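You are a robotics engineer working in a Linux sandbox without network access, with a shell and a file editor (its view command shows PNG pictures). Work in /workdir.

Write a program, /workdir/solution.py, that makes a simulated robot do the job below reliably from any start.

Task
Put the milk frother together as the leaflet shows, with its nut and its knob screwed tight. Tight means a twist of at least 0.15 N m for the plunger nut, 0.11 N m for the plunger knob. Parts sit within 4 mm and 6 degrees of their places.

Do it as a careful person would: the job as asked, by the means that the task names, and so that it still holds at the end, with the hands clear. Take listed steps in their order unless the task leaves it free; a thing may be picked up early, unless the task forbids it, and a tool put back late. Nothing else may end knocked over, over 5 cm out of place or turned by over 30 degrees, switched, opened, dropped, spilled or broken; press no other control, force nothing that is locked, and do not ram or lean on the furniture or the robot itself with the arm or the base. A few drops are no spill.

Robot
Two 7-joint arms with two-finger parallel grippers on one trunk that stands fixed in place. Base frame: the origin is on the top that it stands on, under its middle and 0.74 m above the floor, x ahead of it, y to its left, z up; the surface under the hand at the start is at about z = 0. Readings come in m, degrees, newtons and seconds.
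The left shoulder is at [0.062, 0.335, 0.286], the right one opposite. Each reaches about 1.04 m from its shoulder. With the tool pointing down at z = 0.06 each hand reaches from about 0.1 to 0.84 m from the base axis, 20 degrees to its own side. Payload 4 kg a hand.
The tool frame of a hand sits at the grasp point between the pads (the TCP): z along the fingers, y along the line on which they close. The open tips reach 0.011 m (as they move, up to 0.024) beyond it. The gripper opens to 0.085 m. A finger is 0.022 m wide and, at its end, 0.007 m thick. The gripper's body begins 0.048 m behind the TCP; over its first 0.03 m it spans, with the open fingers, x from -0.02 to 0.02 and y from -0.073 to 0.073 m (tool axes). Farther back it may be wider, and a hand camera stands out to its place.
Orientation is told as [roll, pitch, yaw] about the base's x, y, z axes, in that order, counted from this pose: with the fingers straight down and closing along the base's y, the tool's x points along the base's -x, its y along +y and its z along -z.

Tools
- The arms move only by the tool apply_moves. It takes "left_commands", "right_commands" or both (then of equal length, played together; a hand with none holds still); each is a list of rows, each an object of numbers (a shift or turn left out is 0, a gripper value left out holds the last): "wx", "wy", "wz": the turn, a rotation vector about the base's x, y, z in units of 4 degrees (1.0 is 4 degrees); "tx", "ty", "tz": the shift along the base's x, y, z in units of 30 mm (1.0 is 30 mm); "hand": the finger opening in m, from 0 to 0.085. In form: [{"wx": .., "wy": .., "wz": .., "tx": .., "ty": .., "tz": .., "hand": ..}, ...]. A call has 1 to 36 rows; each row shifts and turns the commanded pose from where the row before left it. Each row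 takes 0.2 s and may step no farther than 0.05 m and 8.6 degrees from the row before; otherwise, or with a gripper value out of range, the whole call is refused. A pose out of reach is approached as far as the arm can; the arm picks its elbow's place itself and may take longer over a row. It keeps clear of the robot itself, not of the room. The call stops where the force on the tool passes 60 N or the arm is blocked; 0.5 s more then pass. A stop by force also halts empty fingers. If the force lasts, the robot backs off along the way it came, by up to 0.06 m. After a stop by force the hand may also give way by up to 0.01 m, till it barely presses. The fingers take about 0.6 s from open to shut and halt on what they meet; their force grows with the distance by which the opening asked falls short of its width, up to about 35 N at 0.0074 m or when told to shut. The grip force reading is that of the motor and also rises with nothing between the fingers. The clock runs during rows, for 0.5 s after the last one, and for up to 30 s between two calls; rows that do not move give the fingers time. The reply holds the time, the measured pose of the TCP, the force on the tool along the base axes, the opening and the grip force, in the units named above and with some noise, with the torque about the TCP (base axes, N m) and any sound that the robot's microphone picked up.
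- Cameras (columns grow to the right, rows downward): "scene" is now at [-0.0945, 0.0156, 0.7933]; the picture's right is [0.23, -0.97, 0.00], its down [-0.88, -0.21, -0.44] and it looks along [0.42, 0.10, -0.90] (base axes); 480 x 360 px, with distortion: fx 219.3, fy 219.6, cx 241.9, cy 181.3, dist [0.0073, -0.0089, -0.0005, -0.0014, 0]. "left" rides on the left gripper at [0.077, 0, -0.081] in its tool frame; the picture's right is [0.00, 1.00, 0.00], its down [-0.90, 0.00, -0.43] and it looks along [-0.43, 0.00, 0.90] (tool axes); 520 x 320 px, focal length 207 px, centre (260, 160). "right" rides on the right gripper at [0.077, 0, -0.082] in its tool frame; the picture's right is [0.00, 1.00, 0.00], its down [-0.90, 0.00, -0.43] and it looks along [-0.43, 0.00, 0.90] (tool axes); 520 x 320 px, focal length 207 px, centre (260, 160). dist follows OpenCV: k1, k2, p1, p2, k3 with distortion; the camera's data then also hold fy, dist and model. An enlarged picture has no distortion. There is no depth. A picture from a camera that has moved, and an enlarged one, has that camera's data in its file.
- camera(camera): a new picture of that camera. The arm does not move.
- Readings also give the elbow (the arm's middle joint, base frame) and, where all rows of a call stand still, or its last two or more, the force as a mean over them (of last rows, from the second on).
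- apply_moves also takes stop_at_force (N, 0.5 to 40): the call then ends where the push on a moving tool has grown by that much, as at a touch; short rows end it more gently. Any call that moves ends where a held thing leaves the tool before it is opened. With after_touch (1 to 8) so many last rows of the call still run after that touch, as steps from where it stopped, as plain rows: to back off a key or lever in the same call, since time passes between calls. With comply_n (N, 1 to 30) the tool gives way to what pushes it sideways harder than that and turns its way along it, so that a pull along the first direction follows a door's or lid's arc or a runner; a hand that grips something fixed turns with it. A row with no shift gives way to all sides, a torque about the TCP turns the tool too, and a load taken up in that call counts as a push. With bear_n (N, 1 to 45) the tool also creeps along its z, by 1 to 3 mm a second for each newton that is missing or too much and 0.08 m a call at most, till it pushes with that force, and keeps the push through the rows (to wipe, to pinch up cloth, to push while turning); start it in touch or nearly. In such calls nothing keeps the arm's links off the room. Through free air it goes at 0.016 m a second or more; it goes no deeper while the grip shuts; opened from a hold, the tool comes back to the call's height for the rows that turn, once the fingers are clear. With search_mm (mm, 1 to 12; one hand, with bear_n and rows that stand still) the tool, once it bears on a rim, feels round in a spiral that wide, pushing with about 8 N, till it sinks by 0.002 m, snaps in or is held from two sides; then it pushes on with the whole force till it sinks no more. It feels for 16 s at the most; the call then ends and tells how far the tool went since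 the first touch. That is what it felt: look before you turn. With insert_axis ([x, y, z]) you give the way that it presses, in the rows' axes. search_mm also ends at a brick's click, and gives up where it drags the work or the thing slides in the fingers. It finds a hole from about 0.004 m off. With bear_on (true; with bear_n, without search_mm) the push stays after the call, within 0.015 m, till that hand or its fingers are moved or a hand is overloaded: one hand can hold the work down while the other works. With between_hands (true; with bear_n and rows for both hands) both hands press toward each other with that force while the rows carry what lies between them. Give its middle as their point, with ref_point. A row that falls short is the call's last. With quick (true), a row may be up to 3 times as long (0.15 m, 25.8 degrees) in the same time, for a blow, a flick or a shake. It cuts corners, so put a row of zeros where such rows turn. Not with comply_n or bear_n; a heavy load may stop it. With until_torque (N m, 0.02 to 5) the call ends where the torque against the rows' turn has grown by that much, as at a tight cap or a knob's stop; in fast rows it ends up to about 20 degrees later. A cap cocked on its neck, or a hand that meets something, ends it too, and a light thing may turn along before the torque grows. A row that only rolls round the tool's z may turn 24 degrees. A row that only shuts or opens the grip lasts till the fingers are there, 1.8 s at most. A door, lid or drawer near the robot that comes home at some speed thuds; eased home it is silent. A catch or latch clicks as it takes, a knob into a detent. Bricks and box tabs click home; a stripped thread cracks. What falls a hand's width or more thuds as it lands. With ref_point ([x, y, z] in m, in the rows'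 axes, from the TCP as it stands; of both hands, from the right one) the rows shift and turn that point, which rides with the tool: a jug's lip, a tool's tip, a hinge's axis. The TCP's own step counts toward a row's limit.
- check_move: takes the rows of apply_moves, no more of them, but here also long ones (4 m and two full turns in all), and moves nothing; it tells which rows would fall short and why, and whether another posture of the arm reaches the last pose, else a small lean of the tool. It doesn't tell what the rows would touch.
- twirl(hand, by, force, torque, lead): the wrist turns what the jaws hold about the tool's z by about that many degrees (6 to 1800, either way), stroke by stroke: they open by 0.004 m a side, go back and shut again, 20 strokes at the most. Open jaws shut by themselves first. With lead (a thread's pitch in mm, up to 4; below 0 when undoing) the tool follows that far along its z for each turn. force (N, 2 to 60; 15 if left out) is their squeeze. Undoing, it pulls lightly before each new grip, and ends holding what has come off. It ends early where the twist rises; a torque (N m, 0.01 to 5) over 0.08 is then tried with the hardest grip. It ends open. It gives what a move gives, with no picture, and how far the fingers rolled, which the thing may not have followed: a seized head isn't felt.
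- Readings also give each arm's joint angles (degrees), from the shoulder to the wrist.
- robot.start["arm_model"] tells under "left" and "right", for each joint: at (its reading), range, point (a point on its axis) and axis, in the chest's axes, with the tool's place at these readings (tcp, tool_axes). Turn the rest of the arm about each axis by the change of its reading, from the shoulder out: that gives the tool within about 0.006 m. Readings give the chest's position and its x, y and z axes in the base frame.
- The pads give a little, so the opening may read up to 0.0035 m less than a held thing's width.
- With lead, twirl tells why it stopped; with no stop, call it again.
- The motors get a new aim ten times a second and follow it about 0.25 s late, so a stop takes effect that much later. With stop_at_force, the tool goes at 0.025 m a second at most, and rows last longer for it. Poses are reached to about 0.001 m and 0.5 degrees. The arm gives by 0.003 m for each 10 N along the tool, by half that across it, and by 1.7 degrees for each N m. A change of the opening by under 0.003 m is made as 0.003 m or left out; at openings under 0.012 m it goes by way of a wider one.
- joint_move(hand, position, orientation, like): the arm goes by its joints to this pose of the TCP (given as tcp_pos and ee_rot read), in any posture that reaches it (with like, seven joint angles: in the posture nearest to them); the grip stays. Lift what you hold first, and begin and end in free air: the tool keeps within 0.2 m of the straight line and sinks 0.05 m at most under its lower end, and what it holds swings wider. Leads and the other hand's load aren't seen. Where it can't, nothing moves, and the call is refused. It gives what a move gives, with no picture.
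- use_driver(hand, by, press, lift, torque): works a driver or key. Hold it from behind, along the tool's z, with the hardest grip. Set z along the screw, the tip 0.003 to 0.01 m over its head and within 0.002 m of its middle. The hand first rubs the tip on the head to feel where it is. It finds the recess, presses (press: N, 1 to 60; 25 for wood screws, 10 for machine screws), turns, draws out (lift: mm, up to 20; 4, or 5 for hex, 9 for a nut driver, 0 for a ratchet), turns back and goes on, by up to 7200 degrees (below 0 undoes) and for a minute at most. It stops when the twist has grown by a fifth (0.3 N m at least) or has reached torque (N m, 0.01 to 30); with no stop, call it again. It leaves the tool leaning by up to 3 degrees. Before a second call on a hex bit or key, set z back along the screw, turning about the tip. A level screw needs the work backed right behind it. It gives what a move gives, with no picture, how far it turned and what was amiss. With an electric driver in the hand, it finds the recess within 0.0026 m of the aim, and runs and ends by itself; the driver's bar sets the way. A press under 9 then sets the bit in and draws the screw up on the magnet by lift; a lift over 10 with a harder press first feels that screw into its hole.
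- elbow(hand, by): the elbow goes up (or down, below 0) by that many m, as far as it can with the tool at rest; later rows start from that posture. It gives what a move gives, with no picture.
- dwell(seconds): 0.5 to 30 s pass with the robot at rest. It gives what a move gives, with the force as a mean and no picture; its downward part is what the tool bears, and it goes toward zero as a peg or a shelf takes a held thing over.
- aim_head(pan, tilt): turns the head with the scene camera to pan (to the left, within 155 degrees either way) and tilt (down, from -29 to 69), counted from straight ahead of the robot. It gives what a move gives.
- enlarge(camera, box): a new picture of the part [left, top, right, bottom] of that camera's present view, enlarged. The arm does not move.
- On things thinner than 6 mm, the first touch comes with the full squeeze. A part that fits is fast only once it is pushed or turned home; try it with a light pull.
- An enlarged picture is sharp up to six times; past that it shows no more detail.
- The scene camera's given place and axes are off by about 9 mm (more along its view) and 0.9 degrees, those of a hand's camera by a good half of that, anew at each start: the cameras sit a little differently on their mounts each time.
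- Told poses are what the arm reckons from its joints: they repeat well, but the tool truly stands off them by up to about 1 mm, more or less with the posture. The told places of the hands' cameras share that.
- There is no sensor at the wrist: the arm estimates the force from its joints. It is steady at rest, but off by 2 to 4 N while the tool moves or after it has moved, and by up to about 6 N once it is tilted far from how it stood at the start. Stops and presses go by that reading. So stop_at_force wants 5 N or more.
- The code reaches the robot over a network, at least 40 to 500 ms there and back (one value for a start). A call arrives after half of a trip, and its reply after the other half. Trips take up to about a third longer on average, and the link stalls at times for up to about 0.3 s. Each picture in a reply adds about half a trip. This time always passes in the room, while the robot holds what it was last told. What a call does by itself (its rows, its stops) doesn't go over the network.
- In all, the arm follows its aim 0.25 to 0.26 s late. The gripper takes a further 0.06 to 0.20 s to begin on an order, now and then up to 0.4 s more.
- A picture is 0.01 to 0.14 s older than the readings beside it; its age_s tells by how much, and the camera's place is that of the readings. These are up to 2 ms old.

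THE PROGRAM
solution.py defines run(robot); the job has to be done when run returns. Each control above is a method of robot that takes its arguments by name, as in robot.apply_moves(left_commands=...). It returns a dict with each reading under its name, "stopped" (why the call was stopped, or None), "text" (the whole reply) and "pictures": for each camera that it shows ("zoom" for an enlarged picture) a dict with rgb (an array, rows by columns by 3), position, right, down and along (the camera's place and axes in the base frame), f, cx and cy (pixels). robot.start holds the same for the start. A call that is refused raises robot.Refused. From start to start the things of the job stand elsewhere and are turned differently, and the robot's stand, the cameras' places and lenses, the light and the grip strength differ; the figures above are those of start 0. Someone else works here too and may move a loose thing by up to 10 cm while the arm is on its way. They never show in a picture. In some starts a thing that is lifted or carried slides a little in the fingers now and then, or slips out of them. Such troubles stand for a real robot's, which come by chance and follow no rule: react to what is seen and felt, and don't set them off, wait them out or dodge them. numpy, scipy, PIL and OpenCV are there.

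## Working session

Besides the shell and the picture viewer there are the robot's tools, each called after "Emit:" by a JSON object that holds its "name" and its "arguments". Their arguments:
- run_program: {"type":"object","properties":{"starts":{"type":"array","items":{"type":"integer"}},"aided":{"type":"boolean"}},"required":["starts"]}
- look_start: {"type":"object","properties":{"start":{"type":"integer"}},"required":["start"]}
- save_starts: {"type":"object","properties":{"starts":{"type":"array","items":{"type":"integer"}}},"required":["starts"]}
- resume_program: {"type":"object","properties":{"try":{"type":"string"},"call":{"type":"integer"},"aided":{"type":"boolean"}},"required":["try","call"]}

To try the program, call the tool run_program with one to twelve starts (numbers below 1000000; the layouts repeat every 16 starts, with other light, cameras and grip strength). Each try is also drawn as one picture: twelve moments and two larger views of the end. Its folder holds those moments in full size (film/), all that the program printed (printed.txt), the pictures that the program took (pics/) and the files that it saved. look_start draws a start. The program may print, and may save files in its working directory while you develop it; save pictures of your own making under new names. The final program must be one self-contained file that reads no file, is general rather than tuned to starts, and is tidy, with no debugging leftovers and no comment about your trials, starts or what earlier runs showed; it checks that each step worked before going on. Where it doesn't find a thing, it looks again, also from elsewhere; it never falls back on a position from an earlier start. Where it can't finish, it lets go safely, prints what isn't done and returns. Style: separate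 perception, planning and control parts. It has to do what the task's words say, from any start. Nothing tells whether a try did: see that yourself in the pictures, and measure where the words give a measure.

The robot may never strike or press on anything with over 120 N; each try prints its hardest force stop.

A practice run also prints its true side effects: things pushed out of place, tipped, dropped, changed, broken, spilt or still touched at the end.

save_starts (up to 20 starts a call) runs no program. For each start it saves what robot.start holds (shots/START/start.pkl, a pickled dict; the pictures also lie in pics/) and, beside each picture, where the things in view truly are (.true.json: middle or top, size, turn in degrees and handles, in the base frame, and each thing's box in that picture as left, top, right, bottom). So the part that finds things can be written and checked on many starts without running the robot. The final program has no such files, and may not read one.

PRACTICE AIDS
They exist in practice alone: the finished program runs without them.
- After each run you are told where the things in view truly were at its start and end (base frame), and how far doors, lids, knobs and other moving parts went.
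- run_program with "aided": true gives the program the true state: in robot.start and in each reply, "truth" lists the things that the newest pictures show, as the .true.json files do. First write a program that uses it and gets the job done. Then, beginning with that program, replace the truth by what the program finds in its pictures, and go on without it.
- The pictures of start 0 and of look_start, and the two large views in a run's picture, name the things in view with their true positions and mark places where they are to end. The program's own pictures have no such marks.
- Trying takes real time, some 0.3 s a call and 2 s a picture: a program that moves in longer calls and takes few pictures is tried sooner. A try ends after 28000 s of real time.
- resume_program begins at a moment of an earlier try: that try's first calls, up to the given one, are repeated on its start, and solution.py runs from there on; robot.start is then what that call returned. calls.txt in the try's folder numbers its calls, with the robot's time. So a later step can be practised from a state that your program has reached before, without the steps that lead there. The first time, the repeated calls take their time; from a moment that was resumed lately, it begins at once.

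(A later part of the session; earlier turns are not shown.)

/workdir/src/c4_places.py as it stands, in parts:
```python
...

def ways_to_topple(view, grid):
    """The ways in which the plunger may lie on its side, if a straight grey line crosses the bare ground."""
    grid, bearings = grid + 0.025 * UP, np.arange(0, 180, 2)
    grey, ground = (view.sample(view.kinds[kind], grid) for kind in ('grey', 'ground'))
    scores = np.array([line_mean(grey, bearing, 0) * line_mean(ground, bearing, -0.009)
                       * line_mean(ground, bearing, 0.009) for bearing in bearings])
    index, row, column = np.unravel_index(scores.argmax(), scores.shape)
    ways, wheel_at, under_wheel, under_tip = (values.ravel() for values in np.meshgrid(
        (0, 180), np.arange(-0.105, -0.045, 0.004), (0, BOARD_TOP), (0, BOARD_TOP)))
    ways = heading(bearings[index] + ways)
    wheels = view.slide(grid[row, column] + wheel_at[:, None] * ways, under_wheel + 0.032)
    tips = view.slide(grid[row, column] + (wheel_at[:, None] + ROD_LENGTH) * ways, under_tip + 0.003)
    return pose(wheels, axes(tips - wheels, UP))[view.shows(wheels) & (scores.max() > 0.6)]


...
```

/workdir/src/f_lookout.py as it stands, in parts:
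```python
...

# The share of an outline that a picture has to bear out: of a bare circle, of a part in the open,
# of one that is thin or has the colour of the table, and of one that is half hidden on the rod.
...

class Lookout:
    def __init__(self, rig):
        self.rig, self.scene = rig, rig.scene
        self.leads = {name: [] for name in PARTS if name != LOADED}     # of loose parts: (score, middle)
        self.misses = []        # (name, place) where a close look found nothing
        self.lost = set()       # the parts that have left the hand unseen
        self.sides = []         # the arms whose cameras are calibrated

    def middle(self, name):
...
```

```bash
cd /workdir; python - <<'E'
f=open('src/f_lookout.py').read()
a=f.index('# The share of an outline'); b=f.index('class Lookout:')
blk=f[a:b]; f=f[:a]+f[b:]
open('src/f_lookout.py','w').write(f)
const,fn=blk.split('\n\n\n',1)
c=open('src/c4_places.py').read()
c=const+'\n\n\n'+c
i=c.index('def ways_to_topple')
c=c[:i]+fn+c[i:]
open('src/c4_places.py','w').write(c)
E
head -12 src/f_lookout.py; sed -n 1,48p src/c4_places.py; cat src/a_geometry.py src/c2_fit.py src/c3_jug.py
```

```text
# ======================================================================================
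# Looking: the cameras keep the scene up to date
# ======================================================================================

class Lookout:
    def __init__(self, rig):
        self.rig, self.scene = rig, rig.scene
        self.leads = {name: [] for name in PARTS if name != LOADED}     # of loose parts: (score, middle)
        self.misses = []        # (name, place) where a close look found nothing
        self.lost = set()       # the parts that have left the hand unseen
        self.sides = []         # the arms whose cameras are calibrated

# The share of an outline that a picture has to bear out: of a bare circle, of a part in the open,
# of one that is thin or has the colour of the table, and of one that is half hidden on the rod.
CLEAR, SURE, FAIR, FAINT = 0.5, 0.4, 0.31, 0.22


def lying_place(view, name, middle, place):
    """How a part lies that is seen there and was thought to be at that place, and how sure that is."""
    part = PARTS[name]
    views = [view, view.of_warmth()] if name == KNOB else [view]
    small = part.radius < 0.02
    level = 10 if small else 2.5
    for _ in range(2):
        guesses = np.r_[ways_to_lie(name, view, middle), [place]]
        places, scores = fit(views, part, guesses, np.diag([0.003, 0.003, 0.002]), 12)
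        scores = scores - 0.03 * small * (angle(places[:, :3, 2], UP) > level)
        place = places[np.argmax(scores)]
        middle = carry(place, [part.middle * UP])[0]
    if part.reversible and place[2, 2] < 0:
        place = turned(place, 180 * place[:3, 0], middle)
    if angle(place[:3, 2], UP) < level:
        ground = BOARD_TOP * (origin(place)[2] > BOARD_TOP / 2)
        if abs(origin(place)[2] - ground) < 0.004:
            place = upright(view.slide(middle, ground + part.middle) - part.middle * UP)
    return place, scores.max()


def place_near(view, name, middle, place):
    """How a part lies that was thought to have that middle and place, or None if a close view doesn't show it."""
    found = sightings(view, PARTS[name], table_grid(middle, 0.04))[:2]
    guesses = [view.slide(seen, middle[2]) for _, seen in found] + [middle]
    likely = bool(found) and found[0][0] > FAIR
    if likely:
        guesses.extend(guesses[0] + 0.003 * heading([0, 90, 180, 270]))
    best, enough = None, FAIR if likely and name == KNOB else SURE
    for guess in guesses:
        fitted, score = lying_place(view, name, guess, place)
        if score > enough:
            best, enough = fitted, score
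        if score > SURE:
            break
    return best


def ways_to_topple(view, grid):
    """The ways in which the plunger may lie on its side, if a straight grey line crosses the bare ground."""
    grid, bearings = grid + 0.025 * UP, np.arange(0, 180, 2)
    grey, ground = (view.sample(view.kinds[kind], grid) for kind in ('grey', 'ground'))
    scores = np.array([line_mean(grey, bearing, 0) * line_mean(ground, bearing, -0.009)
"""Put a milk frother together as its leaflet shows.

Order of work: plunger into the jug; coarse sieve, spacer, fine sieve and nut onto its rod; the nut
screwed tight (for this the plunger comes out of the jug and goes back in); lid; knob screwed tight.

The file has five parts: geometry, perception, planning, control and the job itself.
Lengths are in metres, angles in degrees and forces in newtons. A pose is a 4 x 4 matrix in the
base frame. Functions on poses and points take whole arrays of them.
"""
from contextlib import contextmanager, suppress
from copy import copy
from dataclasses import dataclass, replace
from functools import cached_property

import cv2
import numpy as np
from scipy.linalg import block_diag
from scipy.ndimage import uniform_filter1d
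from scipy.optimize import least_squares
from scipy.spatial import ConvexHull
from scipy.spatial.distance import cdist
from scipy.spatial.transform import Rotation

# ======================================================================================
# Geometry
# ======================================================================================

UP = np.array([0.0, 0.0, 1.0])
FLAT = np.array([1.0, 1.0, 0.0])
TOOL_DOWN = np.diag([-1.0, 1.0, -1.0])


class Trouble(Exception):
    """A step did not work."""


def length(v):
    return np.linalg.norm(v, axis=-1)


def unit(v):
    v = np.asarray(v, float)
    return v / (length(v)[..., None] + 1e-12)


def dot(a, b):
    return np.sum(a * b, axis=-1)


def angle(a, b):
    return np.degrees(np.arccos(np.clip(dot(unit(a), unit(b)), -1, 1)))


def robust_fit(residuals, values):
    """Least squares that pays little heed to residuals over 1."""
    for loss in ('soft_l1', 'cauchy'):
        values = least_squares(residuals, values, loss=loss).x
    return values


def outside_box(excess):
    """Signed distance to a box or drum, from how far a point is beyond each pair of its faces."""
    return length(np.maximum(excess, 0)) + np.minimum(excess.max(-1), 0)


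def heading(azimuth):
    a = np.radians(azimuth)
    return np.stack([np.cos(a), np.sin(a), np.zeros_like(a)], -1)


def rotation(vector):
    """Rotation matrices from rotation vectors in degrees."""
    vector = np.asarray(vector, float)
    matrices = Rotation.from_rotvec(vector.reshape(-1, 3), degrees=True).as_matrix()
    return matrices.reshape(vector.shape + (3,))


def turn_between(start, end):
    """Rotation vectors, in degrees and base axes, that take one orientation to another."""
    change = end[..., :3, :3] @ np.swapaxes(start[..., :3, :3], -1, -2)
    vectors = Rotation.from_matrix(change.reshape(-1, 3, 3)).as_rotvec(degrees=True)
    return vectors.reshape(change.shape[:-1])


def axes(z, x_hint):
    """Orientation with the given z axis and its x axis as near to the hint as may be."""
    z = unit(z)
    x = unit(x_hint - z * dot(z, x_hint)[..., None])
    return np.stack(np.broadcast_arrays(x, np.cross(z, x), z), -1)


def axes_round(z):
    """Some orientation with the given z axis."""
    return axes(z, np.eye(3)[np.argmin(np.abs(z))])


def pose(position, orientation):
    position = np.asarray(position, float)
    result = np.zeros(np.broadcast_shapes(position.shape[:-1], orientation.shape[:-2]) + (4, 4))
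    result[..., :3, :3], result[..., :3, 3], result[..., 3, 3] = orientation, position, 1
    return result


def upright(position):
    return pose(position, np.eye(3))


def origin(poses):
    return poses[..., :3, 3]


def carry(poses, points):
    """Base-frame places of points that are given in the frame of each pose."""
    return np.asarray(points) @ np.swapaxes(poses[..., :3, :3], -1, -2) + origin(poses)[..., None, :]


def shifted(poses, shift):
    return pose(origin(poses) + shift, poses[..., :3, :3])


def backed(poses, distance):
    """Tool poses drawn back along the fingers."""
    return shifted(poses, -distance * poses[..., :3, 2])


def turned(poses, vector, pivot):
    spin = rotation(vector)
    lever = (spin @ (origin(poses) - pivot)[..., None])[..., 0]
    return pose(pivot + lever, spin @ poses[..., :3, :3])


def between(start, end, count):
    """Evenly spaced poses after `start` up to `end`, along a new axis before the matrices."""
    share = np.arange(1, count + 1)[:, None] / count
    positions = origin(start)[..., None, :] + share * (origin(end) - origin(start))[..., None, :]
    spin = rotation(share * turn_between(start, end)[..., None, :])
    return pose(positions, spin @ start[..., None, :3, :3])


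def route(*stations, step=0.03, turn=8.0):
    """Poses in short steps through the stations, the first station included."""
    stations = np.broadcast_arrays(*stations)
    legs = [stations[0][..., None, :, :]]
    for start, end in zip(stations, stations[1:]):
        steps = max(length(origin(end) - origin(start)).max() / step,
                    length(turn_between(start, end)).max() / turn)
        legs.append(between(start, end, max(1, int(np.ceil(steps)))))
    return np.concatenate(legs, -3)


def outline(part, places, eye):
    """Points on a part's edges as seen from the eye, the way across each edge, and which are in sight."""
    eyes = carry(np.linalg.inv(places), [eye])
    corners = np.array(part.profile).reshape(-1, 2)
    sides = unit(np.diff(corners, axis=0)[:, ::-1] * [1, -1])
    faces = np.r_[[(0, -1)], sides, [(0, 1)]]
    circles = [(*corner, below, above) for corner, below, above in zip(corners, faces, faces[1:])]
    circles += [(radius, height, np.array([0, way]), np.array([1, way])) for radius, height, way in part.marks]
    points, tangents, seen = [], [], []
    for index, (radius, height, below, above) in enumerate(circles):
        out = heading(np.linspace(0, 360, 24 if radius < 0.006 else 48, endpoint=False))
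        ring = radius * out + height * UP
        first, second = (dot(unit(eyes - ring), face[0] * out + face[1] * UP) for face in (below, above))
        if index >= len(corners):
            visible = first > 0.2
        else:
            convex = below[0] * above[1] - below[1] * above[0] > 0
            crease = (np.minimum(first, second) > 0.15) & (dot(below, above) < 0.72)
            visible = crease | (convex & (first * second < 0))
        points.append(np.broadcast_to(ring, visible.shape + (3,)))
        tangents.append(np.broadcast_to(np.cross(UP, out), visible.shape + (3,)))
        seen.append(visible)

    # Each side also shows two straight edges, where the line of sight grazes it.
    bearing = np.degrees(np.arctan2(eyes[..., 1], eyes[..., 0]))
    for low, high, side in zip(corners, corners[1:], sides):
        count = int(min(10, 12 * length(high - low) / corners[:, 0].max()))
        if side[0] < 0.3 or count == 0:
            continue
        cosine = (dot(low, side) - side[1] * eyes[..., 2]) / (side[0] * length(eyes[..., :2]) + 1e-9)
        out = heading(bearing + np.repeat([-1, 1], count) * np.degrees(np.arccos(np.clip(cosine, -1, 1))))
        radius, height = np.tile(np.linspace(low, high, count + 2)[1:-1], (2, 1)).T
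        points.append(radius[:, None] * out + height[:, None] * UP)
        tangents.append((high - low)[0] * out + (high - low)[1] * UP)
        seen.append(np.broadcast_to((np.abs(cosine) < 1) & (np.abs(unit(eyes)[..., 2]) < 0.97), out.shape[:-1]))
    points = carry(places, np.concatenate(points, -2))
    tangents = np.concatenate(tangents, -2) @ np.swapaxes(places[..., :3, :3], -1, -2)
    return points, unit(np.cross(tangents, points - eye)), np.concatenate(seen, -1)


def edges(view, points, normals, reach):
    """How far along its normal the edge near each point lies, and how clear it is (0 to 1)."""
    pixel = np.median(length(points - view.eye)) / view.focal
    step = max(reach / 8, 0.7 * pixel)
    count = int(np.ceil(reach / step)) + 2
    offsets = np.arange(-count, count + 1) * step
    lines = view.sample(view.blurred(0.7 * step / pixel),
                        points[..., None, :] + offsets[:, None] * normals[..., None, :], cv2.BORDER_REPLICATE)
    slopes = length(lines[..., 2:, :] - lines[..., :-2, :]) / (lines.mean((-1, -2))[..., None] + 20)
    tops = (slopes[..., 1:-1] >= slopes[..., 2:]) & (slopes[..., 1:-1] >= slopes[..., :-2])
    clearness = tops * slopes[..., 1:-1] / (slopes[..., 1:-1] + 0.1)
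    best = np.argmax(clearness * (1 - 0.4 * (offsets[2:-2] / offsets[-3]) ** 2), -1)[..., None]
    before, peak, after = (np.take_along_axis(slopes, best + shift, -1)[..., 0] for shift in range(3))
    fraction = np.clip((after - before) / (2 * (2 * peak - before - after) + 1e-9), -0.5, 0.5)
    return offsets[2:-2][best[..., 0]] + step * fraction, np.take_along_axis(clearness, best, -1)[..., 0], pixel


def robust_solution(rows, misses, weights, scale, prior, wanted):
    """Least squares that heeds misses far beyond the scale little, drawn toward `wanted` by the prior."""
    change = np.zeros(wanted.shape)
    for widen in (4, 2, 1, 1):
        left = misses - (rows @ change[..., None])[..., 0]
        heeded = np.swapaxes(rows * (weights / (1 + (left / (widen * scale)) ** 2) ** 2)[..., None], -1, -2)
        heeded /= 10 * scale ** 2
        change = np.linalg.solve(heeded @ rows + prior,
                                 heeded @ misses[..., None] + prior @ wanted[..., None])[..., 0]
    return change


def fit(views, part, guesses, play, tilt, reach=0.003, hidden=None):
    """Fit a part's outline to the pictures, from each of the guesses.

    The columns of `play` tell how far its middle may well be off in three ways, `tilt` how far its axis may.
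    Returns the places and, for each, how much of the outline the pictures bear out (0 to 1).
    """
    prior = np.linalg.inv(block_diag(play @ play.T, np.radians(tilt) ** 2 * np.eye(3)))
    places = guesses
    for reach in reach * np.array([1, 1, 0.6, 0.4, 0.25, 0.15, 0.1, 0.1]):
        middles = carry(places, [part.middle * UP])
        rows, misses, weights, seens, nearness = [], [], [], [], []
        for view in views:
            points, normals, seen = outline(part, places, view.eye)
            seen = seen & view.shows(points) & (True if hidden is None else ~hidden(points))
            miss, clearness, pixel = edges(view, points, normals, reach)
            rows.append(np.concatenate([normals, np.cross(points - middles, normals)], -1))
            misses.append(miss), seens.append(seen), weights.append(seen * clearness)
            nearness.append(np.exp(-(miss / max(0.00025, pixel)) ** 2 / 2))
        rows = np.concatenate(rows, -2)
        misses, weights, seens, nearness = (np.concatenate(a, -1) for a in (misses, weights, seens, nearness))
        back = np.concatenate([(carry(guesses, [part.middle * UP]) - middles)[..., 0, :],
                               np.radians(turn_between(places, guesses))], -1)
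        change = robust_solution(rows, misses, weights, max(reach / 4, 0.0002), prior, back)
        places = shifted(turned(places, np.degrees(change[..., 3:]), middles[..., 0, :]), change[..., :3])
    return places, np.sum(weights * nearness, -1) / np.maximum(seens.sum(-1), 30)


def lowest(part, axis):
    """The height of a part's lowest point over its origin, with its axis as given."""
    radius, height = np.array(part.profile + ((part.drums[0][0], 0),) * (part.radius > 0.02)).T
    return np.min(axis[..., 2:] * height - length(axis * FLAT)[..., None] * radius, -1)


def ways_to_lie(name, view, middle):
    """The ways in which a part that is seen there may lie, on the table and on the board."""
    part = PARTS[name]
    turns = np.array([0 * UP] + [tilt * heading(bearing) for tilt in part.tilts for bearing in range(0, 360, 30)])
    frames = np.repeat(rotation(turns), 2, 0)
    axis = frames[..., 2]
    heights = np.tile([0, BOARD_TOP], len(turns)) - lowest(part, axis) + part.middle * axis[:, 2]
    return pose(view.slide(middle, heights) - part.middle * axis, frames)


RIM_BEARINGS = np.arange(0, 360, 3)
CAMERA_PLAY = np.array([5, 5, 5, 0.5, 0.5, 0.5, 0.2, 0.2, 0])       # the usual size of a hand camera's errors


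def rim_points(view, middle):
    """Points where the jug's top, whose middle is seen near that place, meets the green or the wood behind it."""
    points = middle + np.arange(0.032, 0.048, 0.00015)[:, None] * heading(RIM_BEARINGS)[:, None]
    colours = cv2.GaussianBlur(view.sample(view.blurred(0.8), points, cv2.BORDER_REPLICATE), (13, 1), 2)
    tint = (colours[..., 1] - colours[..., 2]) / (colours[..., 1].mean(1, keepdims=True) + 4)
    rise = tint[:, 10:] - tint[:, :-10]
    points = points[np.arange(len(points)), rise.argmax(1) + 5]
    return points[(rise.max(1) > 0.04) & view.shows(points)]


def share_within(misses, tolerance):
    """How much of a circle its points bear out."""
    return np.sum(np.abs(misses) < tolerance) / len(RIM_BEARINGS)


def rim_circle(view, middle):
    """The level circle as which the jug's top is seen near that place: its middle, its radius and how sure that is."""
    usual = np.array([0.0, 0.0, 40.0])
    for _ in range(3):
        points = 1000 * (rim_points(view, middle) - middle)[:, :2]
        *shift, radius = robust_fit(
            lambda circle: np.r_[(length(points - circle[:2]) - circle[2]) / 0.2, (circle - usual) / 3], usual)
        middle = middle + np.r_[shift, 0] / 1000
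    return middle, radius / 1000, share_within(length(points - shift) - radius, 0.75) * (abs(radius - 40) < 2.5)


def camera_errors(views, middles):
    """Fit the errors of a hand's camera to its views of the bare rim, which is seen with these middles.

    Returns the errors, the middle of the rim and how much of it the poorest view bears out.
    """
    height = middles[0][2]
    sights = [(rim_points(view, middle) - view.eye) @ view.camera[:3, :3] for view, middle in zip(views, middles)]

    def misses(values):
        for view, sight in zip(views, sights):
            camera = corrected(view.camera, values[2:] * CAMERA_PLAY, view.tcp)
            rays = sight @ camera[:3, :3].T
            hits = origin(camera) + rays * (height - camera[2, 3]) / rays[:, 2:]
            yield length(1000 * hits[:, :2] - values[:2]) - 1000 * PARTS[JUG].radius

    values = robust_fit(lambda values: np.r_[np.concatenate([*misses(values)]) / 0.2, values[2:]],
                        np.r_[1000 * np.mean(middles, 0)[:2], np.zeros(9)])
    share = min(share_within(miss, 1.5) for miss in misses(values))
    return values[2:] * CAMERA_PLAY, np.r_[values[:2] / 1000, height], share


def handle_bearing(views, foot):
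    """The direction in which the black handle stands out from a jug with its foot at that place."""
    points = foot + 0.092 * UP + np.arange(0.046, 0.072, 0.002)[:, None] * heading(RIM_BEARINGS)[:, None]
    black = sum(view.sample(view.kinds['black'], points).mean(1) for view in views)
    return RIM_BEARINGS[np.argmax(2 * black - np.roll(black, 6) - np.roll(black, -6))]
```

```bash
cd /workdir; cat src/e_control.py
```

```text
# ======================================================================================
# Control
# ======================================================================================

ROWS_PER_CALL = 36
SHUT = 0.0
TOUCH = 6.0                 # the force that counts as a touch
STIFFNESS = 2400.0          # of the arm against a push from below, at most


class Link:
    """The robot, with its latest readings."""

    def __init__(self, robot):
        self.robot = robot
        self.readings = dict(robot.start)

    def call(self, control, **arguments):
        try:
            reply = getattr(self.robot, control)(**arguments)
        except self.robot.Refused as refusal:
            raise Trouble(f'{control} was refused: {refusal}') from None
        self.readings.update(reply)
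        return reply


class Camera:
    """A camera that rides on something whose pose is told."""

    def __init__(self, link, name, carrier):
        self.link, self.name, self.carrier = link, name, carrier
        picture = link.robot.start['pictures'][name]
        self.whole, self.cast = View(picture), colour_cast(picture)
        self.seat = np.linalg.inv(carrier()) @ self.whole.told
        self.errors = np.zeros(9)

    def look(self, point=None, span=None):
        """A new picture: the whole view, or enlarged to show a span of so many metres round a point."""
        size = self.whole.size
        middle, half = size / 2, size / 2
        if point is not None:
            camera = corrected(self.carrier() @ self.seat, self.errors, origin(self.carrier()))
            local = carry(np.linalg.inv(camera), [point])[0]
            scale = self.whole.focal / max(local[2], 0.01)
            half = half * np.clip(scale * span / size[1], 1 / 6, 1)
            middle = np.clip(self.whole.centre + scale * local[:2], half, size - half)
        reply = self.link.call('enlarge', camera=self.name, box=np.r_[middle - half, middle + half].tolist())
        view = View(reply['pictures']['zoom'], self.errors, origin(self.carrier()), self.cast)
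        self.seat = np.linalg.inv(self.carrier()) @ view.told
        return view


def rows_along(poses):
    """Rows for apply_moves that step from each pose to the next."""
    steps = np.c_[np.diff(origin(poses), axis=0) / 0.03, turn_between(poses[:-1], poses[1:]) / 4]
    return [dict(zip(('tx', 'ty', 'tz', 'wx', 'wy', 'wz'), map(float, step))) for step in steps]


class Arm:
    """One arm with its gripper and hand camera."""

    def __init__(self, link, side):
        self.link, self.side = link, side
        self.chain = Chain(link.readings, side)
        self.camera = Camera(link, side, self.told_pose)

    def reading(self, name):
        return np.array(self.link.readings[f'{self.side}_{name}'], float)

    def told_pose(self):
        turn = Rotation.from_euler('xyz', self.reading('ee_rot'), degrees=True).as_matrix()
        return pose(self.reading('tcp_pos'), turn @ TOOL_DOWN)

    @property
    def pose(self):
        return turned(self.told_pose(), self.camera.errors[6:], self.reading('tcp_pos'))

    @property
    def joints(self):
        return self.reading('joint angles')

    @property
    def opening(self):
        return float(self.reading('opening'))

    def balls(self):
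        return self.chain.balls(self.joints, hand_balls(self.opening))

    def holds(self, part):
        return -0.0035 < self.opening - part.width < 0.003

    def upthrust(self):
        """The upward force on the tool at rest."""
        self.link.call('dwell', seconds=0.5)
        return float(self.reading('wrist_force')[2])

    def twist(self):
        """The torque on the tool at rest about the vertical."""
        self.link.call('dwell', seconds=0.5)
        return float(self.reading('torque')[2])

    def play(self, rows, **options):
        """Run the rows; tell why they were stopped, if they were."""
        for first in range(0, len(rows), ROWS_PER_CALL):
            commands = {f'{self.side}_commands': rows[first:first + ROWS_PER_CALL]}
            stopped = self.link.call('apply_moves', **commands, **options)['stopped']
            if stopped:
                return stopped
        return None

    def move(self, rows):
        stopped = self.play(rows)
        if stopped:
            raise Trouble(f'the {self.side} arm was stopped: {stopped}')

    def go(self, *stations, step=0.03, within=0.004):
        """Go in straight lines through free air, and take out what error is left."""
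        for _ in range(3):
            self.move(rows_along(route(self.pose, *stations, step=step)) + [{}])
            stations = stations[-1:]
            error = length(origin(self.pose) - origin(stations[0]))
            if error < within:
                return
        if error > 0.004:
            raise Trouble(f'the {self.side} arm did not get there')

    def settle(self, *stations):
        self.go(*stations, step=0.02, within=0.0003)

    def touch(self, target, step=0.0015):
        """Creep toward a pose; tell whether something was met on the way."""
        return self.play(rows_along(route(self.pose, target, step=step)) + [{}], stop_at_force=TOUCH) is not None

    def reach(self, target):
        """Feel forward to a pose, twice if need be as the force reading is noisy; tell whether the tool got there."""
        for _ in range(2):
            if not self.touch(target, 0.003):
                return True
            if length(origin(self.pose) - origin(target)) < 0.003:
                self.go(backed(self.pose, 0.001))
                return True
        return False

    def lower(self, target):
        """Feel downward to a little beyond a pose, slowly near it."""
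        if not self.touch(shifted(target, 0.008 * UP), 0.005):
            self.touch(shifted(target, -0.006 * UP))

    def swing(self, joints, target):
        """Go by the joints to a pose, in the given posture."""
        if np.abs(joints - self.joints).max() < 10:
            self.go(target)
            return
        turn = Rotation.from_matrix(target[:3, :3] @ TOOL_DOWN).as_euler('xyz', degrees=True)
        try:
            stopped = self.link.call('joint_move', hand=self.side, position=origin(target).tolist(),
                                     orientation=turn.tolist(), like=joints.tolist())['stopped']
        except Trouble:
            if joints[5] * self.joints[5] < 0:
                raise
            self.go(*self.chain.forward(np.linspace(self.joints, joints, 12)[1:-1])[0], target)
            return
        if stopped:
            raise Trouble(f'the {self.side} arm was stopped: {stopped}')

    def grip(self, opening):
        self.move([{'hand': float(np.clip(opening, 0, 0.085))}])

    def release(self):
        self.grip(self.opening + 0.012)

    def spin(self, degrees, rise=0.0, step=8.5):
        """Turn the tool anticlockwise about the vertical."""
        count = max(1, int(np.ceil(abs(degrees) / step)))
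        self.move([{'wz': float(degrees / count / 4), 'tz': float(rise / count / 0.03)}] * count)

    def wind_to(self, wrist, rise=0.0):
        """Turn the downward tool until the last joint reads so much."""
        self.spin(self.chain.wrist(self.joints) - wrist, rise)

    def sink(self, depth):
        self.move([{'tz': -depth / 0.06}] * 2)

    @contextmanager
    def pressing(self, force, unloaded):
        """Bear down with that force, over what the tool reads when unloaded, for the length of the block."""
        depth = 0.0
        for _ in range(8):
            lacking = force - (self.upthrust() - unloaded)
            if lacking < 1 or depth > 0.02:
                break
            step = min(lacking / STIFFNESS, 0.005)
            self.sink(step)
            depth += step
        try:
            if lacking > 3:
                raise Trouble(f'the {self.side} hand found nothing firm to press on')
            yield
        finally:
            self.play([{'tz': depth / 0.06}] * 2)

    def withdraw(self):
        """Let go, draw back along the fingers and rise."""
        if origin(self.pose)[2] < TRAVEL_HEIGHT - 0.01:
            self.release()
            self.go(backed(self.pose, 0.06), raised(backed(self.pose, READY)))


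class Rig:
    """Both arms and the head camera, in the scene."""

    def __init__(self, robot):
        self.link = Link(robot)
        self.arms = {side: Arm(self.link, side) for side in SIDES}
        self.head = Camera(self.link, 'scene', lambda: np.eye(4))
        self.scene = Scene()
        self.planner = Planner(self.scene, self.arms)

    def balls(self):
        return np.concatenate([MAST] + [np.r_[arm.chain.column, arm.balls()] for arm in self.arms.values()])

    def start(self, plan, task):
        """Go to the first station of a plan."""
        if plan is None:
            raise Trouble(f'no way was found to {task}')
        arm = self.arms[plan.side]
        corner = arm.joints if plan.via is None else plan.via
        for joints in (*arm.chain.legs(arm.joints, corner), corner, *arm.chain.legs(corner, plan.joints)):
            if np.abs(joints - arm.joints).max() > 1:
                arm.swing(joints, arm.chain.forward(joints)[0])
        arm.swing(plan.joints, plan.stations[0])
        return arm

    def make_room(self, plan):
        """Get the other arm out of a plan's way; tell whether that can be done."""
        other = self.planner.other(plan.side)
        if gap(other.balls(), plan.swept) > 0.07:
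            return True
        rest = self.planner.rest(other.side, plan.swept)
        if rest is not None:
            self.start(rest, 'make room')
        return rest is not None

    def begin(self, plan, task):
        return self.start(plan if plan is not None and self.make_room(plan) else None, task)

    def retire(self):
        """Take both arms to their resting places."""
        for side in SIDES:
            rest = self.planner.rest(side, self.planner.other(side).balls())
            if rest is not None:
                self.start(rest, 'rest')
```

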